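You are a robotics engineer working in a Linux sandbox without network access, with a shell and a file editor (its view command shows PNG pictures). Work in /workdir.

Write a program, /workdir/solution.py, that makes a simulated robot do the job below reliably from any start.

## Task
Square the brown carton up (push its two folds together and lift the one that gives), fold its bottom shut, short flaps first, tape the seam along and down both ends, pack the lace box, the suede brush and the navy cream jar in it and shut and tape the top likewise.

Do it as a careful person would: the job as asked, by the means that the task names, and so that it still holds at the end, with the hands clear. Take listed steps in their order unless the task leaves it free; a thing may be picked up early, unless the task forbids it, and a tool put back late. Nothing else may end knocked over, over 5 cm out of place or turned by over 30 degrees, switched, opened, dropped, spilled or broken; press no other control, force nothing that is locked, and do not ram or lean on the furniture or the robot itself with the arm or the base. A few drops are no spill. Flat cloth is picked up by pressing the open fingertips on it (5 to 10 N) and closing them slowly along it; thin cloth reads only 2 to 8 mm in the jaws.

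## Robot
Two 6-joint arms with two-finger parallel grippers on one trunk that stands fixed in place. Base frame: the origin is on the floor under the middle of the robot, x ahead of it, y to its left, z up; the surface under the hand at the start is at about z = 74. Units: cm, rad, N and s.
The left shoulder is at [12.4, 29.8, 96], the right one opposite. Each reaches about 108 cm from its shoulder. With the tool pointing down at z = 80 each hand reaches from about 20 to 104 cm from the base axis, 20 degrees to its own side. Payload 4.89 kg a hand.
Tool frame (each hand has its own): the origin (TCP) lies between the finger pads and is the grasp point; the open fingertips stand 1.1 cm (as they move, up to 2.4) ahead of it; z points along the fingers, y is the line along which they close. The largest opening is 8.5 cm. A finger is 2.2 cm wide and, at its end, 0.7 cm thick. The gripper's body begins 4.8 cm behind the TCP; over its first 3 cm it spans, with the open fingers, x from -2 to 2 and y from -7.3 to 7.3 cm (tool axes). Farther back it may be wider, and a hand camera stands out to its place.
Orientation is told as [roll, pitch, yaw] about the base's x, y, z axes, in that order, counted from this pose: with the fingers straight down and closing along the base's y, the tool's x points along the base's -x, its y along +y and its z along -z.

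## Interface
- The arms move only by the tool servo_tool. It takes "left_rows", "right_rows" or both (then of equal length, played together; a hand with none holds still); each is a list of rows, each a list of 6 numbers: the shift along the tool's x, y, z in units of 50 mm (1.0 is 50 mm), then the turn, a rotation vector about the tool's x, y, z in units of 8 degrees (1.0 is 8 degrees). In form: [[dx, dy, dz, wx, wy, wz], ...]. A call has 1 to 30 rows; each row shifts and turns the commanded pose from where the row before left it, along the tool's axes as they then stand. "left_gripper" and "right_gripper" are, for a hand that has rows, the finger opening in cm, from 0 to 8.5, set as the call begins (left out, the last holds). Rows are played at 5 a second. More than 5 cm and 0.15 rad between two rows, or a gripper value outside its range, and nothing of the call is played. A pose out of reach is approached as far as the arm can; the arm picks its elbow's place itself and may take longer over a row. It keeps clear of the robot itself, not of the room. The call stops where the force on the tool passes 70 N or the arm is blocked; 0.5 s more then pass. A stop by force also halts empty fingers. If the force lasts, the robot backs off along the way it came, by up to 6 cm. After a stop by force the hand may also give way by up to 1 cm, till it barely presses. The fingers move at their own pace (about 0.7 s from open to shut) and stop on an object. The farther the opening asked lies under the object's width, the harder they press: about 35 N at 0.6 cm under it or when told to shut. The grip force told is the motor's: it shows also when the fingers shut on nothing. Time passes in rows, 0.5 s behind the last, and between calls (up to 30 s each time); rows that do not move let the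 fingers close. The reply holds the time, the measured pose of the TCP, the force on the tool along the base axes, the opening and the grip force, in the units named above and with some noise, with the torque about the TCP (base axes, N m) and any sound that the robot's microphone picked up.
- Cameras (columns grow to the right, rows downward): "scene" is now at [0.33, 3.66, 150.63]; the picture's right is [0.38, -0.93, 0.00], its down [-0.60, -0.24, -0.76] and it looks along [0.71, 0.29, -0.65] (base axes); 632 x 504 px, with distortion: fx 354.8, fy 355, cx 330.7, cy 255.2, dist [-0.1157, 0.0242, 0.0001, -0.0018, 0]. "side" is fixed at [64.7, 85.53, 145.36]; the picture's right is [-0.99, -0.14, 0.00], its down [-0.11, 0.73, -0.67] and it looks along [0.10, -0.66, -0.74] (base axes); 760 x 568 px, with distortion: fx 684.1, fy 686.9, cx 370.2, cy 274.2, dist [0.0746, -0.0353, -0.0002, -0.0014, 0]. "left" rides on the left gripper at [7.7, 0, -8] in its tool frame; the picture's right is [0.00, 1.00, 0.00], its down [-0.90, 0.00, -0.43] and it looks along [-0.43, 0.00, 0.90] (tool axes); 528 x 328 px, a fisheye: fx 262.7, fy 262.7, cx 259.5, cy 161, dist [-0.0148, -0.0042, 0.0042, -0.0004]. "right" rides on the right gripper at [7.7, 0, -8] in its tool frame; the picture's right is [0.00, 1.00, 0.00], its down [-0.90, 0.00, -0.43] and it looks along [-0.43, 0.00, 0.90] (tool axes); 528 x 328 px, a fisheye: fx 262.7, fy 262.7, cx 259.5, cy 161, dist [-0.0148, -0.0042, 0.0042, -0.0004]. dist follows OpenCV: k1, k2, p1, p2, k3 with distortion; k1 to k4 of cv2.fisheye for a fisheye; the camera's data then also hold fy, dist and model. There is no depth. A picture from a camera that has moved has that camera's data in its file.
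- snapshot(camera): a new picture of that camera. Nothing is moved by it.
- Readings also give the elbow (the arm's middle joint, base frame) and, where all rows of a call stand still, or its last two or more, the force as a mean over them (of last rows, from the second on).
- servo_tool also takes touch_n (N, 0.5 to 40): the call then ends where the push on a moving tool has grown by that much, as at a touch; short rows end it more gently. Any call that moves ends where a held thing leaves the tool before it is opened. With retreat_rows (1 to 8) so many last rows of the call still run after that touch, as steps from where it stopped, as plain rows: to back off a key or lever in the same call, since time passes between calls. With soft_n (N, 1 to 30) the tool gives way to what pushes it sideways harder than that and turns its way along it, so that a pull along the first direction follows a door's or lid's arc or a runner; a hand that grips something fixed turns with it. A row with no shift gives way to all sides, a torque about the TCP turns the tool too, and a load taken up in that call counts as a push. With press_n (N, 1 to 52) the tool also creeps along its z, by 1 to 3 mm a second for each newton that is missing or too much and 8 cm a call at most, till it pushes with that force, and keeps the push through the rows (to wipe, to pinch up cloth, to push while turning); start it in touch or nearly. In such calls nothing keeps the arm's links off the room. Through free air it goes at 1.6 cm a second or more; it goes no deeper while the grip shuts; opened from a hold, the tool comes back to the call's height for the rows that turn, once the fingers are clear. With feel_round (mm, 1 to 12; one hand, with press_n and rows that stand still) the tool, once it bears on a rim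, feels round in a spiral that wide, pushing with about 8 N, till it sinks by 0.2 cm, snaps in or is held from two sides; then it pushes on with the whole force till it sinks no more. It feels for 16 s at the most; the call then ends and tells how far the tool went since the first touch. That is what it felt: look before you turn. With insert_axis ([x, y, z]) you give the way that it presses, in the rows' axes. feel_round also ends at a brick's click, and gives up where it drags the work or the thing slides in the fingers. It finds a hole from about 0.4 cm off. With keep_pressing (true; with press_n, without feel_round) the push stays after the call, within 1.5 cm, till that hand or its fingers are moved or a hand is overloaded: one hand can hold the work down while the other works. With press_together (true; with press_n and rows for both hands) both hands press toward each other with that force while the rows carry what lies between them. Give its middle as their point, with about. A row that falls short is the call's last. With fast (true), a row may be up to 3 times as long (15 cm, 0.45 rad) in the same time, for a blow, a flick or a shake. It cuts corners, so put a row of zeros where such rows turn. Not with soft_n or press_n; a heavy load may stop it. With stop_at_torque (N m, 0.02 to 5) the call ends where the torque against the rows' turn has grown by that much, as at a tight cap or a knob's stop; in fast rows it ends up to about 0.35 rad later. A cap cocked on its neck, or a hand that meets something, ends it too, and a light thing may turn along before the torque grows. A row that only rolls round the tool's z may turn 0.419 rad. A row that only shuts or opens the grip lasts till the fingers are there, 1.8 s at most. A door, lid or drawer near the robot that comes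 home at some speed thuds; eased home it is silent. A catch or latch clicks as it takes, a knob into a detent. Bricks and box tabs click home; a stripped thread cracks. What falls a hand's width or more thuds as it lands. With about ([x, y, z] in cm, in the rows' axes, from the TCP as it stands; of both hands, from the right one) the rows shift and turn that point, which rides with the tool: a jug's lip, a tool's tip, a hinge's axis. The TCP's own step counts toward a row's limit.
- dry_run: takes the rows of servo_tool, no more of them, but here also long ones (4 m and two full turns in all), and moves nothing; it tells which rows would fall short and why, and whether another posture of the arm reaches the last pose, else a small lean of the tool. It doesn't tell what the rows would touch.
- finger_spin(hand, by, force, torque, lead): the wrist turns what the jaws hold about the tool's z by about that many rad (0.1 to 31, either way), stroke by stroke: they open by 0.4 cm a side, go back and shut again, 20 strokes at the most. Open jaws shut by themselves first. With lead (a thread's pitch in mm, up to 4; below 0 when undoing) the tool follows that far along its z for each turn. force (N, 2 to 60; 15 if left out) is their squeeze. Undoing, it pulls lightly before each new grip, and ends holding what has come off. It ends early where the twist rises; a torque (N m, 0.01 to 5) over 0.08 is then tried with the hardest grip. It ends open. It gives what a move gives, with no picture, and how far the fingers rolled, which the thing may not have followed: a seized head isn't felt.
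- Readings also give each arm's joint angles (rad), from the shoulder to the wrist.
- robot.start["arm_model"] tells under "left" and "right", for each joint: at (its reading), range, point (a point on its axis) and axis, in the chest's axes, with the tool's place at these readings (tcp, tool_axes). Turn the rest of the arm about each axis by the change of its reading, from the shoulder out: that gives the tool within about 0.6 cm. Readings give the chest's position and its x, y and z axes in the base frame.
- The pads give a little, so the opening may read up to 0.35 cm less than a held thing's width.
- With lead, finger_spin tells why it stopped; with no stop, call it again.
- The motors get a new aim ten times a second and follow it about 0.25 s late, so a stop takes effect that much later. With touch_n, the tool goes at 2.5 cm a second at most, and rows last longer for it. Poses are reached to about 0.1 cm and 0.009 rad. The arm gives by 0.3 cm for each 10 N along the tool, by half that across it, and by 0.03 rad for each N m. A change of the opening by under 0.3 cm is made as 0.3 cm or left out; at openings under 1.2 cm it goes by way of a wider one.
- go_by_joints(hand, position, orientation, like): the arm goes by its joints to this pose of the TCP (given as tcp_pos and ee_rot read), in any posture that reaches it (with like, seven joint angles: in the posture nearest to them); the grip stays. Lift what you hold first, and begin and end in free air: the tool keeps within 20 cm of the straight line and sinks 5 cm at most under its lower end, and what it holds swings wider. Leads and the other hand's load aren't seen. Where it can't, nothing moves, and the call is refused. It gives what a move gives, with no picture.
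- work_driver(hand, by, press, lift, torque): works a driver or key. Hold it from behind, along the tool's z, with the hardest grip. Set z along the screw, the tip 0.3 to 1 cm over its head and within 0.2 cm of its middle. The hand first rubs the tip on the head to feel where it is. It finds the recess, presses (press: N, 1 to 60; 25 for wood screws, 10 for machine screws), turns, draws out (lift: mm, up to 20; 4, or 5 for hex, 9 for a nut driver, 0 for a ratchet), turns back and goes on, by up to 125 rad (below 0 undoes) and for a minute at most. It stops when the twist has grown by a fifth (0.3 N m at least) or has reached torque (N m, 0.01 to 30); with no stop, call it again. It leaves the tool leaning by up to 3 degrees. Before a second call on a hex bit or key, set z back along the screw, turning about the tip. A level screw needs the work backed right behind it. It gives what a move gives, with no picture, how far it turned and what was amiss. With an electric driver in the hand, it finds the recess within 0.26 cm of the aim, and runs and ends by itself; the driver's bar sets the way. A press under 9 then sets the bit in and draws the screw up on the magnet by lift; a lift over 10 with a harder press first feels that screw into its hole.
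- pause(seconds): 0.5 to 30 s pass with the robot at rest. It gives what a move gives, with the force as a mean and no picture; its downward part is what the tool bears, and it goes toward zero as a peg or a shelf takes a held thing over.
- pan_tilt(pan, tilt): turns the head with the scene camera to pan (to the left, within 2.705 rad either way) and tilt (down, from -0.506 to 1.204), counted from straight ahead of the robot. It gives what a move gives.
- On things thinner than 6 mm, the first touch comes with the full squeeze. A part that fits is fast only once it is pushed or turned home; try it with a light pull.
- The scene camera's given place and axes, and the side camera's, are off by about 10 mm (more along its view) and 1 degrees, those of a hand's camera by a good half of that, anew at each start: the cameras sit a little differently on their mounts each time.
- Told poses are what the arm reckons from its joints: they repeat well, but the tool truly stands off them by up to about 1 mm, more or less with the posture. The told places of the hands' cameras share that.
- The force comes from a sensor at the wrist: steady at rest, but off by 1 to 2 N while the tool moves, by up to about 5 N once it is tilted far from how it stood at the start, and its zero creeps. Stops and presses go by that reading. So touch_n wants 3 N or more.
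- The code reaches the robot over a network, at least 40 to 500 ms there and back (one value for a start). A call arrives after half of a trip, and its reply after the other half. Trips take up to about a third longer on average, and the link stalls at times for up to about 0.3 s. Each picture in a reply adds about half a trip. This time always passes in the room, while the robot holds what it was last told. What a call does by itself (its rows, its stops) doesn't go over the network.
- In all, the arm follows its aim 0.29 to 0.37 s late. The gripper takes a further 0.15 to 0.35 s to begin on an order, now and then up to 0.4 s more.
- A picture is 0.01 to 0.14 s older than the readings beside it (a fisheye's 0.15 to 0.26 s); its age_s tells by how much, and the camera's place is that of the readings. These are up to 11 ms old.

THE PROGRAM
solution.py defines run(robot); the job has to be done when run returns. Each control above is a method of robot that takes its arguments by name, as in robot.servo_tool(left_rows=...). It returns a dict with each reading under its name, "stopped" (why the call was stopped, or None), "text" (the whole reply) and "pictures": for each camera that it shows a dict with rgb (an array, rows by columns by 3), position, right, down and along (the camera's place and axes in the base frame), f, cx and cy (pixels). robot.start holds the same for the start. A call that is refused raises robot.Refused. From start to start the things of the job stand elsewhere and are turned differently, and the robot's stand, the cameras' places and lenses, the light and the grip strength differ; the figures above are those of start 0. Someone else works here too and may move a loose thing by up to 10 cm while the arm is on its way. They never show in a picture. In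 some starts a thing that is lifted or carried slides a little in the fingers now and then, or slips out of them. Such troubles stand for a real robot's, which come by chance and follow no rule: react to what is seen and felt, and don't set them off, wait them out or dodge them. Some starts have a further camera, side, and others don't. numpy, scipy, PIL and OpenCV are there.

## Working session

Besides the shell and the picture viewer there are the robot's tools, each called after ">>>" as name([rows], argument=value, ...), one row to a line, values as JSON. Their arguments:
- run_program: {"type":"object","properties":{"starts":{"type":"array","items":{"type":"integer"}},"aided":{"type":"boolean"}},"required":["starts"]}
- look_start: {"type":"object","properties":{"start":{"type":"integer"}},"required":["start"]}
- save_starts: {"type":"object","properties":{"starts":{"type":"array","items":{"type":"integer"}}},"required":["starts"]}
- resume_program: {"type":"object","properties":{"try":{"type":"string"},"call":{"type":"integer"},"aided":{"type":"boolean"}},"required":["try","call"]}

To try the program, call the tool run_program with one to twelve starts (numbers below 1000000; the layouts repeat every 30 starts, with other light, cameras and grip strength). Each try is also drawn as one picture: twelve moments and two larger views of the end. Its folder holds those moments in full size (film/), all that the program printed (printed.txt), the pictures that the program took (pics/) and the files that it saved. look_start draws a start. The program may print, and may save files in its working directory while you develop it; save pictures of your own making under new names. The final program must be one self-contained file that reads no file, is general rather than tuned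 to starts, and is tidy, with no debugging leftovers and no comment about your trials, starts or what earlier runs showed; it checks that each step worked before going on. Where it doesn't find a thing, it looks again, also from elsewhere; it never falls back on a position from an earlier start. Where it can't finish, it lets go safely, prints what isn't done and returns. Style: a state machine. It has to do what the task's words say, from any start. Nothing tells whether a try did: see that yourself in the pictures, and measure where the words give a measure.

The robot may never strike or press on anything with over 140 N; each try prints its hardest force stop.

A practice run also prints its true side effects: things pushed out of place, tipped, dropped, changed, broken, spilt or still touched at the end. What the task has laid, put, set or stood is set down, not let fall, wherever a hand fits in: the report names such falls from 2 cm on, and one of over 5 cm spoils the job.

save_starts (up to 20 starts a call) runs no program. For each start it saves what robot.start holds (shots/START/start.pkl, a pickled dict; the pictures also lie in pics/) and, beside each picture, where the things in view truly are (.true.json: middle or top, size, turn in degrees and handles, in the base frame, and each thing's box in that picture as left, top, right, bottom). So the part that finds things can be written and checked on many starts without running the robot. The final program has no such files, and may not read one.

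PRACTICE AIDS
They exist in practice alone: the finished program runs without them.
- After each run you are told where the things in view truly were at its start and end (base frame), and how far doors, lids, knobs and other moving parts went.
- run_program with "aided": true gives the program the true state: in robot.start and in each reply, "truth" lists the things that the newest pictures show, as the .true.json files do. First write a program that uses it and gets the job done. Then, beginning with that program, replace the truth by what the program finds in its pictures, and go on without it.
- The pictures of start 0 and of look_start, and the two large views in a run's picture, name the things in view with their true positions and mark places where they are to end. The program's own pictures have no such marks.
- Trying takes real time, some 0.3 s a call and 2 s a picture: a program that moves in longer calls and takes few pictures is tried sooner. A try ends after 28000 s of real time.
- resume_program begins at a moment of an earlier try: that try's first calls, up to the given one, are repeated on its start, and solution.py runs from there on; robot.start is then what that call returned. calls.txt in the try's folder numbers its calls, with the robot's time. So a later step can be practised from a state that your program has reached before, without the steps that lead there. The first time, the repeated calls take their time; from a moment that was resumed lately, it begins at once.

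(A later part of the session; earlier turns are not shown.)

>>> run_program(starts=[30,32,33,37,69,70,50,52,55,38,59,54], aided=true)

```text
start 30: the program ran to its end; ended at 1021 s after 383 calls; force stops 0; side effects: none; picture: runs/056_start30/film.png
truly, at the start (base frame, cm): brown carton middle [82.3, 37.3, 74.2], turned -108.0 degrees; lace box middle [95.2, 12.1, 75.3], turned 95.0 degrees; brown carton inside top [78.1, 38.7, 82.8], turned -108.0 degrees; suede brush middle [81.3, 3.4, 76.0], turned -2.0 degrees; navy cream jar middle [65.3, 7.6, 76.1], turned 144.0 degrees; brown carton left bottom flap middle [74.8, 43.4, 74.9], turned to 0.0 degrees (shut 90.0, open 0.0); brown carton front bottom flap middle [73.4, 40.2, 74.2], turned to 0.0 degrees (shut 90.0, open 0.0); brown carton back bottom flap middle [68.2, 24.0, 75.2], turned to 0.0 degrees (shut 90.0, open 0.0); polishing cloth middle [81.1, -15.9, 76.1], its own corners [[75.2, -8.9, 74.2], [73.0, -18.5, 74.2], [88.2, -16.1, 74.2], [86.5, -4.6, 74.3]], 30% lying open; brown carton left wall middle [83.4, 40.7, 74.9], turned to 2.0 degrees (shut 90.0, open 0.0); brown carton right bottom flap middle [67.5, 20.5, 74.5], turned to -0.0 degrees (shut 90.0, open 0.0); brown carton back wall middle [77.2, 21.1, 75.2], turned to 178.0 degrees (shut 90.0, open 0.0)
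truly, at the end (base frame, cm): brown carton middle [78.1, 32.3, 79.2], turned -88.0 degrees; lace box middle [71.9, 36.1, 76.0], turned -178.0 degrees; brown carton inside top [69.4, 32.0, 74.8], turned -88.0 degrees; suede brush middle [71.8, 30.1, 76.5], turned 1.0 degrees; navy cream jar middle [64.5, 33.6, 76.6], turned 167.0 degrees; brown carton left top flap middle [69.0, 40.1, 83.9], turned to 90.0 degrees (shut 90.0, open 0.0); brown carton back top flap middle [65.0, 32.3, 84.3], turned to 90.2 degrees (shut 90.0, open 0.0); brown carton left wall middle [69.0, 44.4, 79.2], turned to 91.3 degrees (shut 90.0, open 0.0); brown carton back wall middle [60.7, 32.2, 79.2], turned to 88.7 degrees (shut 90.0, open 0.0); brown cream jar middle [67.4, -43.6, 76.9], turned 0.0 degrees; brown carton front top flap middle [73.7, 32.1, 84.3], turned to 90.1 degrees (shut 90.0, open 0.0); brown carton left bottom flap middle [69.0, 40.1, 74.5], turned to 89.7 degrees (shut 90.0, open 0.0); brown carton back bottom flap middle [65.0, 32.3, 74.2], turned to 90.0 degrees (shut 90.0, open 0.0); brown carton right top flap middle [69.7, 24.3, 83.9], turned to 90.0 degrees (shut 90.0, open 0.0); black cream jar middle [75.2, -43.6, 76.9], turned 0.0 degrees; shine brush middle [71.2, -51.3, 76.8], turned 0.0 degrees
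truly, parts that move: brown carton left bottom flap turns from 90 (shut) to 0 (open) degrees: 0 at the start, 0 to 157.9 on the way, 89.7 at the end; brown carton front bottom flap turns from 90 (shut) to 0 (open) degrees: 0 at the start, -1.5 to 90.3 on the way, 90 at the end; brown carton back bottom flap turns from 90 (shut) to 0 (open) degrees: 0 at the start, -1.5 to 90.3 on the way, 90 at the end; brown carton left wall turns from 90 (shut) to 0 (open) degrees: 2 at the start, 2 to 135 on the way, 91.3 at the end; brown carton right bottom flap turns from 90 (shut) to 0 (open) degrees: -0 at the start, -0 to 162.3 on the way, 89.7 at the end; brown carton back wall turns from 90 (shut) to 0 (open) degrees: 178 at the start, 45 to 178 on the way, 88.7 at the end; brown carton right wall turns from 90 (shut) to 0 (open) degrees: 2 at the start, 2 to 92.1 on the way, 91.3 at the end; brown carton back top flap turns from 90 (shut) to 0 (open) degrees: 0 at the start, 0 to 90.3 on the way, 90.2 at the end

start 32: the program ran to its end; ended at 1044 s after 417 calls; force stops 0; side effects: none; picture: runs/056_start32/film.png
truly, at the start (base frame, cm): lace box middle [97.9, -2.3, 75.4], turned -88.0 degrees; brown carton inside top [81.2, 37.1, 82.8], turned -98.0 degrees; suede brush middle [87.3, -2.8, 76.1], turned 102.0 degrees; navy cream jar middle [75.1, 4.9, 76.1], turned -8.0 degrees; brown carton left bottom flap middle [77.2, 41.2, 74.9], turned to 0.0 degrees (shut 90.0, open 0.0); brown carton front bottom flap middle [76.3, 37.8, 74.2], turned to 0.0 degrees (shut 90.0, open 0.0); polishing cloth middle [86.1, -20.9, 76.1], its own corners [[80.2, -13.9, 74.2], [78.0, -23.5, 74.2], [93.2, -21.1, 74.2], [91.5, -9.6, 74.3]],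 30% lying open
truly, at the end (base frame, cm): brown carton middle [82.9, 27.9, 79.2], turned -89.0 degrees; lace box middle [76.3, 31.8, 76.0], turned 2.0 degrees; brown carton inside top [74.2, 27.7, 74.8], turned -89.0 degrees; suede brush middle [76.5, 25.8, 76.5], turned -179.0 degrees; navy cream jar middle [69.2, 29.2, 76.6], turned 48.0 degrees; brown carton left top flap middle [73.9, 35.7, 83.9], turned to 90.0 degrees (shut 90.0, open 0.0); brown carton back top flap middle [69.8, 27.9, 84.3], turned to 90.2 degrees (shut 90.0, open 0.0); brown carton left wall middle [73.9, 40.1, 79.2], turned to 90.9 degrees (shut 90.0, open 0.0); brown carton back wall middle [65.5, 27.8, 79.2], turned to 89.1 degrees (shut 90.0, open 0.0); brown cream jar middle [72.4, -48.6, 76.9], turned 0.0 degrees
truly, parts that move: brown carton left bottom flap turns from 90 (shut) to 0 (open) degrees: 0 at the start, 0 to 156.7 on the way, 89.7 at the end; brown carton front bottom flap turns from 90 (shut) to 0 (open) degrees: 0 at the start, -0.3 to 90.3 on the way, 90 at the end; brown carton right bottom flap turns from 90 (shut) to 0 (open) degrees: -0 at the start, -0 to 164 on the way, 89.7 at the end; brown carton back bottom flap turns from 90 (shut) to 0 (open) degrees: 0 at the start, 0 to 90.3 on the way, 90 at the end; brown carton right wall turns from 90 (shut) to 0 (open) degrees: 2 at the start, 2 to 135 on the way, 90.9 at the end; brown carton back wall turns from 90 (shut) to 0 (open) degrees: 178 at the start, 45 to 178 on the way, 89.1 at the end; brown carton right top flap turns from 90 (shut) to 0 (open) degrees: -0 at the start, -0 to 160.2 on the way, 90 at the end; brown carton back top flap turns from 90 (shut) to 0 (open) degrees: 0 at the start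, -0.1 to 90.3 on the way, 90.2 at the end

start 33: the program ran to its end; ended at 965 s after 362 calls; force stops 0; side effects: none; picture: runs/056_start33/film.png
truly, at the start (base frame, cm): lace box middle [94.8, -1.2, 75.4], turned 107.0 degrees; brown carton inside top [77.9, 36.0, 82.8], turned -90.0 degrees; suede brush middle [83.3, 1.3, 76.0], turned -2.0 degrees; navy cream jar middle [70.8, -0.4, 76.1], turned 89.0 degrees; brown carton left bottom flap middle [73.3, 39.5, 74.9], turned to 0.0 degrees (shut 90.0, open 0.0); brown carton front bottom flap middle [72.9, 36.0, 74.2], turned to 0.0 degrees (shut 90.0, open 0.0); brown carton left wall middle [82.3, 39.5, 74.9], turned to 2.0 degrees (shut 90.0, open 0.0); red tape gun middle [87.2, 57.4, 76.9], turned 10.0 degrees; brown carton right bottom flap middle [73.3, 15.5, 74.5], turned to -0.0 degrees (shut 90.0, open 0.0); brown carton back bottom flap middle [72.9, 19.0, 75.2], turned to 0.0 degrees (shut 90.0, open 0.0); brown carton left top flap middle [91.3, 39.5, 74.9], turned to 0.0 degrees (shut 90.0, open 0.0); brown carton front top flap middle [91.7, 36.0, 74.2], turned to 0.0 degrees (shut 90.0, open 0.0); brown carton right wall middle [82.3, 15.4, 74.5], turned to 2.0 degrees (shut 90.0, open 0.0)
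truly, at the end (base frame, cm): brown carton middle [82.5, 27.6, 79.2], turned -89.0 degrees; lace box middle [76.2, 31.5, 76.0], turned 1.0 degrees; brown carton inside top [73.8, 27.5, 74.8], turned -89.0 degrees; suede brush middle [76.2, 25.6, 76.5], turned 0.0 degrees; navy cream jar middle [69.0, 29.2, 76.6], turned -172.0 degrees; brown carton left top flap middle [73.6, 35.6, 83.9], turned to 90.0 degrees (shut 90.0, open 0.0); brown carton back top flap middle [69.4, 27.9, 84.3], turned to 90.2 degrees (shut 90.0, open 0.0); brown carton left wall middle [73.6, 39.9, 79.2], turned to 91.2 degrees (shut 90.0, open 0.0); brown carton back wall middle [65.1, 27.8, 79.2], turned to 88.8 degrees (shut 90.0, open 0.0); brown cream jar middle [72.4, -48.6, 76.9], turned 0.0 degrees; brown carton left bottom flap middle [73.6, 35.6, 74.5], turned to 89.7 degrees (shut 90.0, open 0.0)
truly, parts that move: brown carton left bottom flap turns from 90 (shut) to 0 (open) degrees: 0 at the start, 0 to 156.4 on the way, 89.7 at the end; brown carton front bottom flap turns from 90 (shut) to 0 (open) degrees: 0 at the start, -1.5 to 90.3 on the way, 90 at the end; brown carton left wall turns from 90 (shut) to 0 (open) degrees: 2 at the start, 2 to 135 on the way, 91.2 at the end; brown carton right bottom flap turns from 90 (shut) to 0 (open) degrees: -0 at the start, -0 to 163.1 on the way, 89.7 at the end; brown carton back bottom flap turns from 90 (shut) to 0 (open) degrees: 0 at the start, -1.2 to 90.3 on the way, 90 at the end; brown carton left top flap turns from 90 (shut) to 0 (open) degrees: 0 at the start, 0 to 160.1 on the way, 90 at the end; brown carton front top flap turns from 90 (shut) to 0 (open) degrees: 0 at the start, -1.7 to 90.3 on the way, 90.2 at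 the end; brown carton right wall turns from 90 (shut) to 0 (open) degrees: 2 at the start, 2 to 135 on the way, 91.2 at the end

start 37: the program ran to its end; ended at 976 s after 398 calls; force stops 0; side effects: none; picture: runs/056_start37/film.png
truly, at the start (base frame, cm): brown carton middle [84.6, 35.2, 74.2], turned -93.0 degrees; lace box middle [104.8, 4.1, 75.3], turned -177.0 degrees; brown carton inside top [80.2, 35.4, 82.8], turned -93.0 degrees; suede brush middle [88.3, 0.3, 76.0], turned 3.0 degrees; navy cream jar middle [77.2, 3.2, 76.1], turned -24.0 degrees; brown carton left bottom flap middle [75.8, 39.2, 74.9], turned to 0.0 degrees (shut 90.0, open 0.0); brown carton front bottom flap middle [75.3, 35.7, 74.2], turned to 0.0 degrees (shut 90.0, open 0.0); brown carton left wall middle [84.8, 38.7, 74.9], turned to 2.0 degrees (shut 90.0, open 0.0); brown carton right bottom flap middle [74.5, 15.2, 74.5], turned to -0.0 degrees (shut 90.0, open 0.0); polishing cloth middle [91.1, -20.9, 76.1], its own corners [[85.2, -13.9, 74.2], [83.0, -23.6, 74.2], [98.2, -21.1, 74.2], [96.5, -9.6, 74.3]], 30% lying open; brown carton back bottom flap middle [74.3, 18.8, 75.2], turned to 0.0 degrees (shut 90.0, open 0.0); brown carton back wall middle [83.6, 18.2, 75.2], turned to 178.0 degrees (shut 90.0, open 0.0); brown carton left top flap middle [93.8, 38.2, 74.9], turned to 0.0 degrees (shut 90.0, open 0.0); brown carton front top flap middle [94.0, 34.6, 74.2], turned to 0.0 degrees (shut 90.0, open 0.0)
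truly, at the end (base frame, cm): brown carton middle [87.4, 22.4, 79.2], turned -89.0 degrees; lace box middle [81.3, 26.3, 76.0], turned -179.0 degrees; brown carton inside top [78.7, 22.3, 74.8], turned -89.0 degrees; suede brush middle [81.0, 20.4, 76.5], turned 0.0 degrees; navy cream jar middle [74.0, 23.8, 76.6], turned -103.0 degrees; brown carton left top flap middle [78.5, 30.3, 83.9], turned to 90.0 degrees (shut 90.0, open 0.0)
truly, parts that move: brown carton left bottom flap turns from 90 (shut) to 0 (open) degrees: 0 at the start, 0 to 159.6 on the way, 89.7 at the end; brown carton front bottom flap turns from 90 (shut) to 0 (open) degrees: 0 at the start, -1.5 to 90.3 on the way, 90 at the end; brown carton left wall turns from 90 (shut) to 0 (open) degrees: 2 at the start, 2 to 135 on the way, 90.8 at the end; brown carton right bottom flap turns from 90 (shut) to 0 (open) degrees: -0 at the start, -0 to 161.6 on the way, 89.7 at the end; brown carton back bottom flap turns from 90 (shut) to 0 (open) degrees: 0 at the start, -1.4 to 90.3 on the way, 90 at the end; brown carton back wall turns from 90 (shut) to 0 (open) degrees: 178 at the start, 45 to 178 on the way, 89.2 at the end; brown carton left top flap turns from 90 (shut) to 0 (open) degrees: 0 at the start, 0 to 161.9 on the way, 90 at the end; brown carton front top flap turns from 90 (shut) to 0 (open) degrees: 0 at the start, -1.6 to 90.3 on the way, 90.2 at the end

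start 69: the program ran to its end; ended at 565 s after 181 calls; force stops 0; side effects: none; picture: runs/056_start69/film.png
truly, at the start (base frame, cm): brown carton middle [86.7, 38.5, 74.2], turned -85.0 degrees; lace box middle [98.3, 6.7, 75.3], turned -159.0 degrees; brown carton inside top [82.3, 38.1, 82.8], turned -85.0 degrees; suede brush middle [86.1, 2.3, 76.0], turned -98.0 degrees; navy cream jar middle [73.9, 2.9, 76.1], turned 39.0 degrees; brown carton left bottom flap middle [77.5, 41.2, 74.9], turned to 0.0 degrees (shut 90.0, open 0.0); brown carton front bottom flap middle [77.4, 37.7, 74.2], turned to 0.0 degrees (shut 90.0, open 0.0); polishing cloth middle [91.1, -20.9, 76.1], its own corners [[85.2, -13.9, 74.2], [83.0, -23.6, 74.2], [98.2, -21.1, 74.2], [96.5, -9.6, 74.3]], 30% lying open; brown carton right bottom flap middle [79.4, 17.3, 74.5], turned to -0.0 degrees (shut 90.0, open 0.0); brown carton left wall middle [86.4, 42.0, 74.9], turned to 2.0 degrees (shut 90.0, open 0.0); brown carton back bottom flap middle [78.8, 20.8, 75.2], turned to 0.0 degrees (shut 90.0, open 0.0); door lever middle [68.9, 97.2, 102.1], turned to -0.0 degrees (shut 0.0, open 40.0)
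truly, at the end (base frame, cm): brown carton middle [78.5, 23.1, 87.6], turned -107.0 degrees; lace box middle [93.9, 37.7, 75.3], turned -90.0 degrees; brown carton inside top [86.8, 20.7, 92.1], turned -107.0 degrees; suede brush middle [75.8, -6.2, 76.1], turned 30.0 degrees; navy cream jar middle [99.4, 25.5, 76.1], turned -140.0 degrees; brown carton front bottom flap middle [77.8, 23.4, 97.0], turned to -10.4 degrees (shut 90.0, open 0.0)
truly, parts that move: brown carton left bottom flap turns from 90 (shut) to 0 (open) degrees: 0 at the start, 0 to 171.9 on the way, 94.7 at the end; brown carton front bottom flap turns from 90 (shut) to 0 (open) degrees: 0 at the start, -26.5 to 24.1 on the way, -10.4 at the end; brown carton right bottom flap turns from 90 (shut) to 0 (open) degrees: -0 at the start, -0 to 163.6 on the way, 91.2 at the end; brown carton left wall turns from 90 (shut) to 0 (open) degrees: 2 at the start, 2 to 135 on the way, 89.8 at the end; brown carton back bottom flap turns from 90 (shut) to 0 (open) degrees: 0 at the start, 0 to 63.5 on the way, 31.6 at the end; door lever turns from 0 (shut) to 40 (open) degrees: -0 at the start, -0 to -0 on the way, -0 at the end; brown carton back wall turns from 90 (shut) to 0 (open) degrees: 178 at the start, 45 to 178 on the way, 90.2 at the end; brown carton back top flap turns from 90 (shut) to 0 (open) degrees: 0 at the start, -0.2 to 17.7 on the way, 7 at the end

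start 70: the program ran to its end; ended at 254 s after 133 calls; force stops 0; side effects: none; picture: runs/056_start70/film.png
truly, at the start (base frame, cm): brown carton middle [81.1, 35.4, 74.2], turned -105.0 degrees; lace box middle [93.4, 0.5, 75.4], turned 130.0 degrees; brown carton inside top [76.8, 36.6, 82.8], turned -105.0 degrees; suede brush middle [81.7, -1.8, 76.1], turned -157.0 degrees; navy cream jar middle [71.7, 2.8, 76.1], turned -104.0 degrees; brown carton left bottom flap middle [73.4, 41.2, 74.9], turned to 0.0 degrees (shut 90.0, open 0.0); brown carton front bottom flap middle [72.1, 37.9, 74.2], turned to 0.0 degrees (shut 90.0, open 0.0); brown carton right bottom flap middle [67.0, 18.0, 74.5], turned to -0.0 degrees (shut 90.0, open 0.0); brown carton left wall middle [82.0, 38.8, 74.9], turned to 2.0 degrees (shut 90.0, open 0.0); brown carton back bottom flap middle [67.5, 21.5, 75.2], turned to 0.0 degrees (shut 90.0, open 0.0); brown carton right wall middle [75.6, 15.6, 74.5], turned to 2.0 degrees (shut 90.0, open 0.0); brown carton back wall middle [76.6, 19.0, 75.2], turned to 178.0 degrees (shut 90.0, open 0.0); polishing cloth middle [86.1, -20.9, 76.1], its own corners [[80.2, -13.9, 74.2], [78.0, -23.5, 74.2], [93.2, -21.1, 74.2], [91.5, -9.6, 74.3]], 30% lying open
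truly, at the end (base frame, cm): brown carton middle [68.7, 24.8, 74.2], turned -90.0 degrees; lace box middle [88.7, 9.8, 75.3], turned 90.0 degrees; brown carton inside top [64.2, 24.8, 82.8], turned -90.0 degrees; suede brush middle [81.7, -1.8, 76.1], turned -157.0 degrees; navy cream jar middle [70.8, -0.1, 76.1], turned -119.0 degrees; brown carton left bottom flap middle [59.8, 37.6, 82.8], turned to -0.0 degrees (shut 90.0, open 0.0); brown carton back bottom flap middle [59.3, 26.0, 91.5], turned to 0.1 degrees (shut 90.0, open 0.0); brown carton left wall middle [68.8, 37.6, 82.8], turned to 93.7 degrees (shut 90.0, open 0.0); brown carton back wall middle [68.7, 25.9, 91.5], turned to 86.3 degrees (shut 90.0, open 0.0); brown carton left top flap middle [77.7, 37.5, 82.8], turned to -0.1 degrees (shut 90.0, open 0.0); brown cream jar middle [72.4, -48.6, 76.9], turned 0.0 degrees; brown carton back top flap middle [78.1, 25.9, 91.5], turned to 0.2 degrees (shut 90.0, open 0.0); brown carton front bottom flap middle [59.3, 24.9, 74.2], turned to -0.1 degrees (shut 90.0, open 0.0)
truly, parts that move: brown carton left bottom flap turns from 90 (shut) to 0 (open) degrees: 0 at the start, 0 to 0 on the way, -0 at the end; brown carton front bottom flap turns from 90 (shut) to 0 (open) degrees: 0 at the start, -0.1 to 0.1 on the way, -0.1 at the end; brown carton right bottom flap turns from 90 (shut) to 0 (open) degrees: -0 at the start, -0 to -0 on the way, 0 at the end; brown carton left wall turns from 90 (shut) to 0 (open) degrees: 2 at the start, 2 to 135 on the way, 93.7 at the end; brown carton back bottom flap turns from 90 (shut) to 0 (open) degrees: 0 at the start, 0 to 0.1 on the way, 0.1 at the end; brown carton right wall turns from 90 (shut) to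 0 (open) degrees: 2 at the start, 2 to 93.7 on the way, 93.7 at the end; brown carton back wall turns from 90 (shut) to 0 (open) degrees: 178 at the start, 45 to 178 on the way, 86.3 at the end; brown carton back top flap turns from 90 (shut) to 0 (open) degrees: 0 at the start, 0 to 0.2 on the way, 0.2 at the end

start 50: the program ran to its end; ended at 1024 s after 381 calls; force stops 0; side effects: none; picture: runs/056_start50/film.png
truly, at the start (base frame, cm): brown carton middle [89.7, 39.2, 74.2], turned -116.0 degrees; lace box middle [96.7, -1.6, 75.4], turned 122.0 degrees; brown carton inside top [85.7, 41.2, 82.8], turned -116.0 degrees; suede brush middle [87.9, -1.5, 76.1], turned -98.0 degrees; navy cream jar middle [78.2, 7.7, 76.1], turned -66.0 degrees; brown carton back bottom flap middle [73.8, 28.1, 75.2], turned to 0.0 degrees (shut 90.0, open 0.0); brown carton right bottom flap middle [72.6, 24.8, 74.5], turned to -0.0 degrees (shut 90.0, open 0.0); polishing cloth middle [86.1, -20.9, 76.1], its own corners [[80.2, -13.9, 74.2], [78.0, -23.5, 74.2], [93.2, -21.1, 74.2], [91.5, -9.6, 74.3]], 30% lying open; brown carton front bottom flap middle [81.2, 43.4, 74.2], turned to 0.0 degrees (shut 90.0, open 0.0)
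truly, at the end (base frame, cm): brown carton middle [82.3, 27.8, 79.2], turned -89.0 degrees; lace box middle [75.8, 31.4, 76.0], turned -179.0 degrees; brown carton inside top [73.7, 27.6, 74.8], turned -89.0 degrees; suede brush middle [75.8, 25.4, 76.5], turned 1.0 degrees; navy cream jar middle [68.4, 29.0, 76.6], turned 80.0 degrees; brown carton left top flap middle [73.5, 35.5, 83.9], turned to 90.0 degrees (shut 90.0, open 0.0); brown carton back top flap middle [69.3, 27.7, 84.3], turned to 90.2 degrees (shut 90.0, open 0.0); brown carton left wall middle [73.4, 39.8, 79.2], turned to 90.4 degrees (shut 90.0, open 0.0); brown carton back wall middle [65.0, 27.6, 79.2], turned to 89.6 degrees (shut 90.0, open 0.0); brown cream jar middle [72.4, -48.6, 76.9], turned 0.0 degrees; brown carton left bottom flap middle [73.5, 35.5, 74.5], turned to 89.7 degrees (shut 90.0, open 0.0)
truly, parts that move: brown carton back bottom flap turns from 90 (shut) to 0 (open) degrees: 0 at the start, -0.7 to 90.3 on the way, 90 at the end; brown carton right bottom flap turns from 90 (shut) to 0 (open) degrees: -0 at the start, -0 to 162 on the way, 89.7 at the end; brown carton front bottom flap turns from 90 (shut) to 0 (open) degrees: 0 at the start, -1.1 to 90.2 on the way, 90 at the end; brown carton right wall turns from 90 (shut) to 0 (open) degrees: 2 at the start, 2 to 91.1 on the way, 90.4 at the end; brown carton back wall turns from 90 (shut) to 0 (open) degrees: 178 at the start, 45 to 178 on the way, 89.6 at the end; brown carton back top flap turns from 90 (shut) to 0 (open) degrees: 0 at the start, 0 to 90.3 on the way, 90.2 at the end; brown carton left bottom flap turns from 90 (shut) to 0 (open) degrees: 0 at the start, 0 to 159.2 on the way, 89.7 at the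 end; brown carton front top flap turns from 90 (shut) to 0 (open) degrees: 0 at the start, -1.4 to 90.3 on the way, 90.2 at the end

start 52: the program ran to its end; ended at 952 s after 370 calls; force stops 0; side effects: none; picture: runs/056_start52/film.png
truly, at the start (base frame, cm): lace box middle [78.3, 1.4, 75.3], turned 5.0 degrees; brown carton inside top [81.6, 36.0, 82.8], turned -104.0 degrees; suede brush middle [100.9, 5.3, 76.0], turned 84.0 degrees; navy cream jar middle [69.1, 3.4, 76.1], turned -155.0 degrees; brown carton left bottom flap middle [78.0, 40.6, 74.9], turned to 0.0 degrees (shut 90.0, open 0.0); brown carton front bottom flap middle [76.8, 37.3, 74.2], turned to 0.0 degrees (shut 90.0, open 0.0); red tape gun middle [87.9, 58.7, 76.9], turned 12.0 degrees; brown carton right bottom flap middle [72.0, 17.3, 74.5], turned to -0.0 degrees (shut 90.0, open 0.0); brown carton left wall middle [86.8, 38.3, 74.9], turned to 2.0 degrees (shut 90.0, open 0.0); brown carton back bottom flap middle [72.5, 20.8, 75.2], turned to 0.0 degrees (shut 90.0, open 0.0); brown carton right wall middle [80.7, 15.1, 74.5], turned to 2.0 degrees (shut 90.0, open 0.0)
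truly, at the end (base frame, cm): brown carton middle [82.6, 27.6, 79.2], turned -90.0 degrees; lace box middle [76.4, 31.4, 76.0], turned 1.0 degrees; brown carton inside top [73.9, 27.5, 74.8], turned -90.0 degrees; suede brush middle [76.6, 25.5, 76.5], turned 0.0 degrees; navy cream jar middle [69.4, 29.0, 76.6], turned -56.0 degrees; brown carton left top flap middle [73.8, 35.5, 83.9], turned to 90.0 degrees (shut 90.0, open 0.0); brown carton back top flap middle [69.6, 27.7, 84.3], turned to 90.2 degrees (shut 90.0, open 0.0); brown carton left wall middle [73.9, 39.8, 79.2], turned to 90.7 degrees (shut 90.0, open 0.0); brown carton back wall middle [65.2, 27.7, 79.2], turned to 89.3 degrees (shut 90.0, open 0.0); brown cream jar middle [72.4, -48.6, 76.9], turned 0.0 degrees
truly, parts that move: brown carton left bottom flap turns from 90 (shut) to 0 (open) degrees: 0 at the start, 0 to 165 on the way, 89.7 at the end; brown carton front bottom flap turns from 90 (shut) to 0 (open) degrees: 0 at the start, -1.5 to 90.3 on the way, 90 at the end; brown carton right bottom flap turns from 90 (shut) to 0 (open) degrees: -0 at the start, -0 to 157.9 on the way, 89.7 at the end; brown carton left wall turns from 90 (shut) to 0 (open) degrees: 2 at the start, 2 to 135 on the way, 90.7 at the end; brown carton back bottom flap turns from 90 (shut) to 0 (open) degrees: 0 at the start, -1.5 to 90.3 on the way, 90 at the end; brown carton right wall turns from 90 (shut) to 0 (open) degrees: 2 at the start, 2 to 135 on the way, 90.7 at the end; brown carton back wall turns from 90 (shut) to 0 (open) degrees: 178 at the start, 45 to 178 on the way, 89.3 at the end; brown carton right top flap turns from 90 (shut) to 0 (open) degrees: -0 at the start, -0 to 157.8 on the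 way, 90 at the end

start 55: the program ran to its end; ended at 1047 s after 369 calls; force stops 0; side effects: none; picture: runs/056_start55/film.png
truly, at the start (base frame, cm): brown carton middle [78.0, 34.7, 74.2], turned -70.0 degrees; lace box middle [100.1, 6.6, 75.3], turned 73.0 degrees; brown carton inside top [73.8, 33.2, 82.8], turned -70.0 degrees; suede brush middle [81.4, -1.3, 76.1], turned 137.0 degrees; navy cream jar middle [66.5, 6.0, 76.1], turned -126.0 degrees; brown carton left bottom flap middle [68.3, 35.0, 74.9], turned to 0.0 degrees (shut 90.0, open 0.0); brown carton front bottom flap middle [69.1, 31.5, 74.2], turned to 0.0 degrees (shut 90.0, open 0.0); brown carton left wall middle [76.8, 38.0, 74.9], turned to 2.0 degrees (shut 90.0, open 0.0); polishing cloth middle [86.1, -20.9, 76.1], its own corners [[80.2, -13.9, 74.2], [78.0, -23.5, 74.2], [93.2, -21.1, 74.2], [91.5, -9.6, 74.3]], 30% lying open; brown carton right bottom flap middle [76.4, 12.4, 74.5], turned to -0.0 degrees (shut 90.0, open 0.0); brown carton back bottom flap middle [74.9, 15.6, 75.2], turned to 0.0 degrees (shut 90.0, open 0.0); brown carton left top flap middle [85.2, 41.1, 74.9], turned to 0.0 degrees (shut 90.0, open 0.0)
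truly, at the end (base frame, cm): brown carton middle [82.7, 27.8, 79.2], turned -88.0 degrees; lace box middle [76.5, 31.7, 76.0], turned 1.0 degrees; brown carton inside top [74.1, 27.5, 74.8], turned -88.0 degrees; suede brush middle [76.6, 25.6, 76.5], turned -179.0 degrees; navy cream jar middle [69.3, 29.1, 76.6], turned 114.0 degrees; brown carton left top flap middle [73.6, 35.6, 83.9], turned to 90.0 degrees (shut 90.0, open 0.0); brown carton back top flap middle [69.7, 27.9, 84.3], turned to 90.2 degrees (shut 90.0, open 0.0); brown carton left wall middle [73.6, 39.9, 79.2], turned to 91.8 degrees (shut 90.0, open 0.0); brown carton back wall middle [65.4, 27.7, 79.2], turned to 88.2 degrees (shut 90.0, open 0.0); brown cream jar middle [72.4, -48.6, 76.9], turned 0.0 degrees; brown carton left bottom flap middle [73.6, 35.6, 74.5], turned to 89.7 degrees (shut 90.0, open 0.0)
truly, parts that move: brown carton left bottom flap turns from 90 (shut) to 0 (open) degrees: 0 at the start, 0 to 160.9 on the way, 89.7 at the end; brown carton front bottom flap turns from 90 (shut) to 0 (open) degrees: 0 at the start, -1.5 to 90.3 on the way, 90 at the end; brown carton left wall turns from 90 (shut) to 0 (open) degrees: 2 at the start, 2 to 135 on the way, 91.8 at the end; brown carton right bottom flap turns from 90 (shut) to 0 (open) degrees: -0 at the start, -0 to 159.8 on the way, 89.7 at the end; brown carton back bottom flap turns from 90 (shut) to 0 (open) degrees: 0 at the start, -1.5 to 90.3 on the way, 90 at the end; brown carton left top flap turns from 90 (shut) to 0 (open) degrees: 0 at the start, 0 to 160.9 on the way, 90 at the end; brown carton back wall turns from 90 (shut) to 0 (open) degrees: 178 at the start, 45 to 178 on the way, 88.2 at the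 end; brown carton back top flap turns from 90 (shut) to 0 (open) degrees: 0 at the start, -0.1 to 90.3 on the way, 90.2 at the end

start 38: the program ran to its end; ended at 917 s after 348 calls; force stops 0; side effects: none; picture: runs/056_start38/film.png
truly, at the start (base frame, cm): lace box middle [99.9, 2.7, 75.3], turned 168.0 degrees; brown carton inside top [77.9, 36.0, 82.8], turned -90.0 degrees; suede brush middle [80.0, 1.8, 76.0], turned -154.0 degrees; navy cream jar middle [70.7, -2.7, 76.2], turned 80.0 degrees; brown carton left bottom flap middle [73.3, 39.5, 74.9], turned to 0.0 degrees (shut 90.0, open 0.0); brown carton front bottom flap middle [72.9, 36.0, 74.2], turned to 0.0 degrees (shut 90.0, open 0.0); brown carton left wall middle [82.3, 39.5, 74.9], turned to 2.0 degrees (shut 90.0, open 0.0); brown carton back bottom flap middle [72.9, 19.0, 75.2], turned to 0.0 degrees (shut 90.0, open 0.0)
truly, at the end (base frame, cm): brown carton middle [83.1, 28.0, 79.2], turned -89.0 degrees; lace box middle [76.8, 31.8, 76.0], turned -178.0 degrees; brown carton inside top [74.4, 27.7, 74.8], turned -89.0 degrees; suede brush middle [76.9, 25.8, 76.5], turned -179.0 degrees; navy cream jar middle [69.4, 29.2, 76.6], turned 102.0 degrees; brown carton left top flap middle [74.1, 35.8, 83.9], turned to 90.0 degrees (shut 90.0, open 0.0); brown carton back top flap middle [70.0, 28.0, 84.3], turned to 90.2 degrees (shut 90.0, open 0.0); brown carton left wall middle [74.1, 40.1, 79.2], turned to 91.1 degrees (shut 90.0, open 0.0); brown carton back wall middle [65.7, 27.9, 79.2], turned to 88.9 degrees (shut 90.0, open 0.0); brown cream jar middle [72.4, -48.6, 76.9], turned 0.0 degrees
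truly, parts that move: brown carton left bottom flap turns from 90 (shut) to 0 (open) degrees: 0 at the start, 0 to 157.8 on the way, 89.7 at the end; brown carton front bottom flap turns from 90 (shut) to 0 (open) degrees: 0 at the start, -1.5 to 90.3 on the way, 90 at the end; brown carton left wall turns from 90 (shut) to 0 (open) degrees: 2 at the start, 2 to 135 on the way, 91.1 at the end; brown carton back bottom flap turns from 90 (shut) to 0 (open) degrees: 0 at the start, -1.5 to 90.3 on the way, 90 at the end; brown carton right bottom flap turns from 90 (shut) to 0 (open) degrees: -0 at the start, -0 to 163.3 on the way, 89.7 at the end; brown carton right wall turns from 90 (shut) to 0 (open) degrees: 2 at the start, 2 to 135 on the way, 91.1 at the end; brown carton back wall turns from 90 (shut) to 0 (open) degrees: 178 at the start, 45 to 178 on the way, 88.9 at the end; brown carton right top flap turns from 90 (shut) to 0 (open) degrees: -0 at the start, -0 to 161.7 on the way, 90 at the end

start 59: the program ran to its end; ended at 1038 s after 400 calls; force stops 0; side effects: none; picture: runs/056_start59/film.png
truly, at the start (base frame, cm): lace box middle [103.0, 2.3, 75.3], turned 100.0 degrees; brown carton inside top [79.8, 29.8, 82.8], turned -113.0 degrees; suede brush middle [94.0, -0.7, 76.1], turned -116.0 degrees; navy cream jar middle [71.5, -1.5, 76.1], turned 98.0 degrees; brown carton right bottom flap middle [67.8, 12.6, 74.5], turned to -0.0 degrees (shut 90.0, open 0.0); brown carton back bottom flap middle [68.7, 16.0, 75.2], turned to 0.0 degrees (shut 90.0, open 0.0); brown carton left bottom flap middle [77.0, 34.8, 74.9], turned to 0.0 degrees (shut 90.0, open 0.0); brown carton right wall middle [76.1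, 9.1, 74.5], turned to 2.0 degrees (shut 90.0, open 0.0); brown carton front bottom flap middle [75.3, 31.7, 74.2], turned to 0.0 degrees (shut 90.0, open 0.0); brown carton back wall middle [77.4, 12.4, 75.2], turned to 178.0 degrees (shut 90.0, open 0.0); brown carton right top flap middle [84.4, 5.7, 74.5], turned to -0.0 degrees (shut 90.0, open 0.0); polishing cloth middle [86.1, -20.9, 76.1], its own corners [[80.2, -13.9, 74.2], [78.0, -23.5, 74.2], [93.2, -21.1, 74.2], [91.5, -9.6, 74.3]], 30% lying open; brown carton back top flap middle [86.1, 8.8, 75.2], turned to 0.0 degrees (shut 90.0, open 0.0); brown carton left wall middle [85.3, 31.3, 74.9], turned to 2.0 degrees (shut 90.0, open 0.0)
truly, at the end (base frame, cm): brown carton middle [82.6, 27.8, 79.2], turned -88.0 degrees; lace box middle [76.2, 31.7, 76.0], turned 2.0 degrees; brown carton inside top [74.0, 27.6, 74.8], turned -88.0 degrees; suede brush middle [76.5, 25.7, 76.5], turned -179.0 degrees; navy cream jar middle [69.2, 29.1, 76.6], turned 129.0 degrees; brown carton left top flap middle [73.6, 35.6, 83.9], turned to 90.0 degrees (shut 90.0, open 0.0); brown carton back top flap middle [69.6, 27.9, 84.3], turned to 90.2 degrees (shut 90.0, open 0.0); brown carton left wall middle [73.6, 40.0, 79.2], turned to 91.3 degrees (shut 90.0, open 0.0); brown carton back wall middle [65.3, 27.7, 79.2], turned to 88.7 degrees (shut 90.0, open 0.0); brown cream jar middle [72.4, -48.6, 76.9], turned 0.0 degrees; brown carton left bottom flap middle [73.6, 35.6, 74.5], turned to 89.7 degrees (shut 90.0, open 0.0)
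truly, parts that move: brown carton right bottom flap turns from 90 (shut) to 0 (open) degrees: -0 at the start, -0 to 162.8 on the way, 89.7 at the end; brown carton back bottom flap turns from 90 (shut) to 0 (open) degrees: 0 at the start, -1.5 to 90.3 on the way, 90 at the end; brown carton left bottom flap turns from 90 (shut) to 0 (open) degrees: 0 at the start, 0 to 157.9 on the way, 89.7 at the end; brown carton right wall turns from 90 (shut) to 0 (open) degrees: 2 at the start, 2 to 135 on the way, 91.3 at the end; brown carton front bottom flap turns from 90 (shut) to 0 (open) degrees: 0 at the start, -1.5 to 90.3 on the way, 90 at the end; brown carton back wall turns from 90 (shut) to 0 (open) degrees: 178 at the start, 45 to 178 on the way, 88.7 at the end; brown carton right top flap turns from 90 (shut) to 0 (open) degrees: -0 at the start, -0 to 160 on the way, 90 at the end; brown carton back top flap turns from 90 (shut) to 0 (open) degrees: 0 at the start, -0.2 to 90.3 on the way, 90.2 at the end

start 54: the program ran to its end; ended at 993 s after 344 calls; force stops 0; side effects: none; picture: runs/056_start54/film.png
truly, at the start (base frame, cm): brown carton middle [72.7, 34.3, 74.2], turned -92.0 degrees; lace box middle [98.1, -1.1, 75.3], turned 8.0 degrees; brown carton inside top [68.3, 34.5, 82.8], turned -92.0 degrees; suede brush middle [78.6, 1.9, 76.0], turned 165.0 degrees; navy cream jar middle [68.6, 1.4, 76.1], turned -67.0 degrees; brown carton right bottom flap middle [63.2, 14.1, 74.5], turned to -0.0 degrees (shut 90.0, open 0.0); brown carton back bottom flap middle [62.9, 17.6, 75.2], turned to 0.0 degrees (shut 90.0, open 0.0); brown carton left bottom flap middle [63.8, 38.1, 74.9], turned to 0.0 degrees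 (shut 90.0, open 0.0); brown carton front bottom flap middle [63.4, 34.6, 74.2], turned to 0.0 degrees (shut 90.0, open 0.0); brown carton back wall middle [72.3, 17.4, 75.2], turned to 178.0 degrees (shut 90.0, open 0.0); polishing cloth middle [81.1, -20.9, 76.1], its own corners [[75.2, -13.9, 74.2], [73.0, -23.5, 74.2], [88.2, -21.1, 74.2], [86.5, -9.6, 74.3]], 30% lying open; brown carton left wall middle [72.8, 37.8, 74.9], turned to 2.0 degrees (shut 90.0, open 0.0); brown carton back top flap middle [81.6, 17.1, 75.2], turned to 0.0 degrees (shut 90.0, open 0.0)
truly, at the end (base frame, cm): brown carton middle [77.7, 29.5, 79.2], turned -89.0 degrees; lace box middle [71.7, 33.4, 76.0], turned 1.0 degrees; brown carton inside top [69.0, 29.4, 74.8], turned -89.0 degrees; suede brush middle [71.5, 27.4, 76.5], turned -180.0 degrees; navy cream jar middle [64.3, 31.0, 76.6], turned -40.0 degrees; brown carton left top flap middle [68.9, 37.3, 83.9], turned to 90.0 degrees (shut 90.0, open 0.0); brown carton back top flap middle [64.6, 29.5, 84.3], turned to 90.2 degrees (shut 90.0, open 0.0); brown carton left wall middle [68.8, 41.6, 79.2], turned to 90.2 degrees (shut 90.0, open 0.0); brown carton back wall middle [60.3, 29.4, 79.2], turned to 89.8 degrees (shut 90.0, open 0.0); brown cream jar middle [67.4, -48.6, 76.9], turned 0.0 degrees; brown carton front top flap middle [73.3, 29.5, 84.3], turned to 90.2 degrees (shut 90.0, open 0.0); brown carton left bottom flap middle [68.9, 37.3, 74.5], turned to 89.7 degrees (shut 90.0, open 0.0); brown carton back bottom flap middle [64.6, 29.5, 74.2], turned to 90.0 degrees (shut 90.0, open 0.0); brown carton right top flap middle [69.1, 21.6, 83.9], turned to 90.0 degrees (shut 90.0, open 0.0); black cream jar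 middle [75.2, -48.6, 76.9], turned 0.0 degrees
truly, parts that move: brown carton right bottom flap turns from 90 (shut) to 0 (open) degrees: -0 at the start, -0 to 163 on the way, 89.7 at the end; brown carton back bottom flap turns from 90 (shut) to 0 (open) degrees: 0 at the start, 0 to 90.3 on the way, 90 at the end; brown carton left bottom flap turns from 90 (shut) to 0 (open) degrees: 0 at the start, 0 to 155.7 on the way, 89.7 at the end; brown carton front bottom flap turns from 90 (shut) to 0 (open) degrees: 0 at the start, -0.4 to 90.3 on the way, 90 at the end; brown carton back wall turns from 90 (shut) to 0 (open) degrees: 178 at the start, 45 to 178 on the way, 89.8 at the end; brown carton left wall turns from 90 (shut) to 0 (open) degrees: 2 at the start, 2 to 135 on the way, 90.2 at the end; brown carton back top flap turns from 90 (shut) to 0 (open) degrees: 0 at the start, 0 to 90.3 on the way, 90.2 at the end; brown carton front top flap turns from 90 (shut) to 0 (open) degrees: 0 at the start, -1.9 to 90.3 on the way, 90.2 at the end
```

```bash
cd /workdir; for d in runs/056_*; do echo "== $d"; grep -v '^\[' $d/log.txt | cut -c1-160 | head -24; done
```

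```text
== runs/056_start30
gather: the navy cream jar has slipped out of the fingers
All done.
== runs/056_start32
gather: the fingers meet something beside the lace box
gather: the fingers meet something beside the lace box
gather: the fingers meet something beside the lace box
gather: the fingers meet something beside the lace box
gather: the fingers meet something beside the lace box
gather: the fingers meet something beside the lace box
All done.
== runs/056_start33
gather: the navy cream jar is no longer where it was
All done.
== runs/056_start37
gather: the navy cream jar is no longer where it was
All done.
== runs/056_start38
All done.
== runs/056_start50
All done.
== runs/056_start52
All done.
== runs/056_start54
gather: the lace box has slipped out of the fingers
All done.
== runs/056_start55
All done.
== runs/056_start59
All done.
== runs/056_start69
long_flaps: the long flaps jam
short_flaps: a short flap does not fold in
long_flaps: the left hand cannot reach [ 98.  28. 105.]
long_flaps: the left hand cannot reach [ 98.  28. 105.]
long_flaps: the left hand cannot reach [ 98.  28. 105.]
long_flaps: the left hand cannot reach [100.  28. 105.]
long_flaps: the left hand cannot reach [ 98.  28. 105.]
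long_flaps: the left hand cannot reach [ 96.  29. 105.]
long_flaps: the left hand cannot reach [ 98.  28. 105.]
Not done: fold the bottom shut, tape the bottom, pack the lace box, pack the suede brush, pack the navy cream jar, fold the top shut, tape the top
== runs/056_start70
square: the right hand does not find the surface that it should press on
square: the carton is not seen flat
square: the carton is not seen flat
square: the carton is not seen flat
square: the carton is not seen flat
square: the carton is not seen flat
square: the carton is not seen flat
square: the carton is not seen flat
Not done: square the carton up, fold the bottom shut, tape the bottom, pack the lace box, pack the suede brush, pack the navy cream jar, fold the top shut, tape
```

```bash
cd /workdir && cat runs/056_start70/log.txt | head -14 | cut -c1-150; grep -n "square" runs/056_start70/trace.txt | head -40 | cut -c1-210
```

```text
[0 t0 cpu1] survey None  
[18 t44 cpu13] align flat (78.9,27.3,-15.4) bbf0 btf0 bw178 fbf0 ftf0 lbf0 ltf0 lw2 rbf-0 rw2
[34 t90 cpu14] align flat (68.2,30.5,-0.0) bbf0 btf0 bw178 fbf0 ftf0 lbf0 ltf0 lw2 rbf-0 rw2
[36 t92 cpu16] gather flat (68.1,30.7,0.2) bbf0 btf0 bw178 fbf0 ftf0 lbf0 ltf0 lw2 rbf-0 rw2
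[49 t117 cpu18] gather flat (68.1,30.7,0.2) bbf0 btf0 bw178 fbf0 ftf0 lbf0 ltf0 lw2 rbf-0 rtf-0 rw2
[62 t145 cpu20] gather flat (68.1,30.7,0.2) bbf0 btf0 bw178 fbf0 ftf0 lbf0 ltf0 lw2 rbf-0 rtf-0 rw2
[62 t145 cpu20] square flat (68.1,30.7,0.2) bbf0 btf0 bw178 fbf0 ftf0 lbf0 ltf0 lw2 rbf-0 rtf-0 rw2
square: the right hand does not find the surface that it should press on
[90 t201 cpu21] square squared (68.1,27.7,0.0) bbf0 btf0 bw86 fbf-0 ftf0 lbf-0 ltf-0 lw94 rbf0 rtf-0 rw2
square: the carton is not seen flat
[96 t208 cpu23] square squared (68.1,27.7,0.0) bbf0 btf0 bw86 fbf-0 ftf0 lbf-0 ltf-0 lw94 rbf0 rtf-0 rw94
square: the carton is not seen flat
[102 t215 cpu25] square squared (68.1,27.7,0.0) bbf0 btf0 bw86 fbf-0 ftf0 lbf-0 ltf-0 lw94 rbf0 rtf-0 rw94
square: the carton is not seen flat
69:## [62 t145 cpu20] square flat (68.1,30.7,0.2) bbf0 btf0 bw178 fbf0 ftf0 lbf0 ltf0 lw2 rbf-0 rtf-0 rw2
72:65 t153 square:1206>travel:357 12 L(68.2,52.8,83.0) F(0.3,-0.3,-0.1) o6.0 
73:66 t157 square:1207>travel:357 16 R(67.9,12.5,84.7) F(-0.3,-0.5,0.7) o8.5 
74:67 t160 square:1208 2 L(68.2,52.8,77.5) F(0.0,0.1,0.2) o6.0 R(68.0,12.5,79.2) F(0.0,-0.1,0.4) o8.5 
75:68 t162 square:1210 6 L(68.2,52.8,76.1) F(0.4,-0.2,0.4) o6.0 R(68.0,12.6,77.7) F(-0.4,-0.3,0.6) o8.5 
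76:69 t164 square:1212 7 L(68.2,52.2,76.1) F(-0.2,12.8,0.6) o6.0 R(68.1,13.7,77.6) F(-0.3,-12.8,0.6) o8.6 
77:70 t170 square:1229 30 L(68.2,42.4,76.2) F(1.4,1.1,-2.1) o6.0 R(68.0,15.0,93.4) F(0.4,-1.6,0.2) o8.5 
78:71 t175 square:1229 19 L(68.2,41.4,76.2) F(1.6,3.3,-1.7) o6.0 R(68.8,20.1,89.6) F(0.0,-2.4,6.5) o8.6 
79:72 t176 square:1230>press:273 4 R(68.8,20.0,89.3) F(0.4,-2.8,7.0) o8.5 L(68.2,41.5,76.2) F(1.4,4.3,-1.8) o6.0 
80:73 t178 square:1230>press:273 4 R(68.8,20.0,89.0) F(0.6,-2.7,8.2) o8.5 L(68.2,41.5,76.2) F(1.5,4.5,-1.6) o6.0 
81:74 t179 square:1230>press:273 4 R(68.8,20.1,88.5) F(0.0,-1.7,6.1) o8.5 
82:75 t180 square:1230>press:273 4 R(68.8,20.1,88.1) F(-0.1,-2.1,6.6) o8.5 
83:76 t182 square:1230>press:273 4 R(68.8,20.1,87.8) F(0.7,-1.8,7.8) o8.5 L(68.3,41.5,76.2) F(1.7,4.0,-1.6) o6.0 
84:77 t184 square:1230>press:273 4 R(68.8,20.1,87.5) F(0.9,-2.5,9.0) o8.4 L(68.2,41.5,76.3) F(1.6,5.0,-1.4) o6.0 
85:78 t185 square:1230>press:273 4 R(68.8,20.0,87.2) F(0.1,-2.7,9.0) o8.4 L(68.2,41.5,76.2) F(1.5,3.7,-1.9) o6.0 
86:## square: the right hand does not find the surface that it should press on
99:## [90 t201 cpu21] square squared (68.1,27.7,0.0) bbf0 btf0 bw86 fbf-0 ftf0 lbf-0 ltf-0 lw94 rbf0 rtf-0 rw2
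106:## square: the carton is not seen flat
107:## [96 t208 cpu23] square squared (68.1,27.7,0.0) bbf0 btf0 bw86 fbf-0 ftf0 lbf-0 ltf-0 lw94 rbf0 rtf-0 rw94
114:## square: the carton is not seen flat
115:## [102 t215 cpu25] square squared (68.1,27.7,0.0) bbf0 btf0 bw86 fbf-0 ftf0 lbf-0 ltf-0 lw94 rbf0 rtf-0 rw94
122:## square: the carton is not seen flat
123:## [108 t221 cpu26] square squared (68.1,27.7,0.0) bbf0 btf0 bw86 fbf-0 ftf0 lbf-0 ltf-0 lw94 rbf0 rtf-0 rw94
130:## square: the carton is not seen flat
131:## [114 t228 cpu28] square squared (68.1,27.7,0.0) bbf0 btf0 bw86 fbf-0 ftf0 lbf-0 ltf-0 lw94 rbf0 rtf-0 rw94
138:## square: the carton is not seen flat
139:## [120 t234 cpu30] square squared (68.1,27.7,0.0) bbf0 btf0 bw86 fbf-0 ftf0 lbf-0 ltf-0 lw94 rbf0 rtf-0 rw94
146:## square: the carton is not seen flat
147:## [126 t240 cpu32] square squared (68.1,27.7,0.0) bbf0 btf0 bw86 fbf-0 ftf0 lbf-0 ltf-0 lw94 rbf0 rtf-0 rw94
154:## square: the carton is not seen flat
155:## [132 t247 cpu33] finish squared (68.1,27.7,0.0) bbf0 btf0 bw86 fbf-0 ftf0 lbf-0 ltf-0 lw94 rbf0 rtf-0 rw94
157:## Not done: square the carton up, fold the bottom shut, tape the bottom, pack the lace box, pack the suede brush, pack the navy cream jar, fold the top shut, tape the top
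```

```bash
cd /workdir && cat runs/056_start69/log.txt | sed -n 1,24p | cut -c1-150; cat tr.sh
```

```text
[0 t0 cpu1] survey None  
[18 t50 cpu13] align flat (87.4,30.0,5.0) bbf0 btf0 bw178 fbf0 ftf0 lbf0 ltf0 lw2 rbf-0
[35 t103 cpu14] align flat (73.4,29.0,0.0) bbf0 btf0 bw178 fbf0 ftf0 lbf0 ltf0 lw2 rbf0
[37 t109 cpu16] gather flat (74.3,28.9,0.7) bbf0 btf0 bw178 fbf0 ftf0 lbf0 ltf0 lw2 rbf0
[51 t148 cpu18] gather flat (74.3,28.9,0.7) bbf0 btf0 bw178 fbf0 ftf0 lbf0 ltf0 lw2 rbf0 rtf-0 rw2
[64 t184 cpu20] gather flat (74.3,28.9,0.7) bbf0 btf0 bw178 fbf0 ftf0 lbf0 ltf0 lw2 rbf0 rtf-0 rw2
[77 t222 cpu25] gather flat (74.3,28.9,0.7) bbf0 btf0 bw178 fbf0 ftf0 lbf0 ltf0 lw2 rbf0 rtf-0 rw2
[77 t222 cpu25] square flat (74.3,28.9,0.7) bbf0 btf0 bw178 fbf0 ftf0 lbf0 ltf0 lw2 rbf0 rtf-0 rw2
[95 t276 cpu27] stand squared (74.3,19.7,2.2) bbf0 btf0 bw98 fbf0 ftf0 lbf0 ltf0 lw82 rbf0 rtf-0 rw82
[104 t305 cpu29] short_flaps bottom open (79.4,22.2,0.0) bbf0 btf0 bw91 fbf0 ftf0 lbf0 ltf0 lw89 rbf0 rtf-0 rw89
[110 t328 cpu30] long_flaps bottom open (79.7,22.1,0.6) bbf0 btf-0 bw92 fbf0 ftf1 lbf83 ltf0 lw88 rbf89 rtf-0 rw88
long_flaps: the long flaps jam
[125 t372 cpu31] short_flaps bottom half shut (79.6,22.9,-0.5) bbf11 btf0 bw90 fbf10 ftf1 lbf83 ltf0 lw90 rbf89 rtf-0 rw88
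short_flaps: a short flap does not fold in
[132 t398 cpu31] short_flaps bottom half shut (80.8,22.7,-1.5) bbf32 btf6 bw92 fbf-11 ftf0 lbf95 ltf-1 lw88 rbf89 rtf-0 rw88
[138 t421 cpu32] long_flaps bottom half shut (83.1,21.4,-9.0) bbf32 btf7 bw90 fbf-10 ftf-1 lbf95 ltf-1 lw90 rbf91 rtf-0 rw88
long_flaps: the left hand cannot reach [ 98.  28. 105.]
[145 t446 cpu33] long_flaps bottom half shut (85.5,21.2,-16.4) bbf32 btf7 bw90 fbf-10 ftf-1 lbf95 ltf-1 lw90 rbf91 rtf-0 rw88
long_flaps: the left hand cannot reach [ 98.  28. 105.]
[151 t466 cpu34] long_flaps bottom half shut (85.5,21.2,-16.4) bbf32 btf7 bw90 fbf-10 ftf-1 lbf95 ltf-1 lw90 rbf91 rtf-0 rw88
long_flaps: the left hand cannot reach [ 98.  28. 105.]
[157 t484 cpu35] long_flaps bottom half shut (84.9,21.4,-16.6) bbf32 btf7 bw90 fbf-10 ftf-1 lbf95 ltf-1 lw90 rbf91 rtf-0 rw88
long_flaps: the left hand cannot reach [100.  28. 105.]
[163 t504 cpu36] long_flaps bottom half shut (87.0,20.8,-16.5) bbf32 btf7 bw90 fbf-10 ftf-1 lbf95 ltf-1 lw90 rbf91 rtf-0 rw88
# sh tr.sh from to [run-prefix]
d=$(ls -d /workdir/runs/${3}* | tail -1); awk -v a=$1 -v b=$2 '/^[0-9]/{n=$1} n>=a&&n<=b' $d/trace.txt | sed -E 's/the force on the tool changed.*/touch/; s/stopped in row/r/' | sed -E "s/bbf.* rw[0-9]+//; s/bbf.* rbf-?[0-9]+//; s/look:[0-9]+>picture:[0-9]+>picture:[0-9]+//; s/picture:[0-9]+>picture:[0-9]+//; s/>travel:[0-9]+/>T/" | cut -c1-${4:-230}
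```

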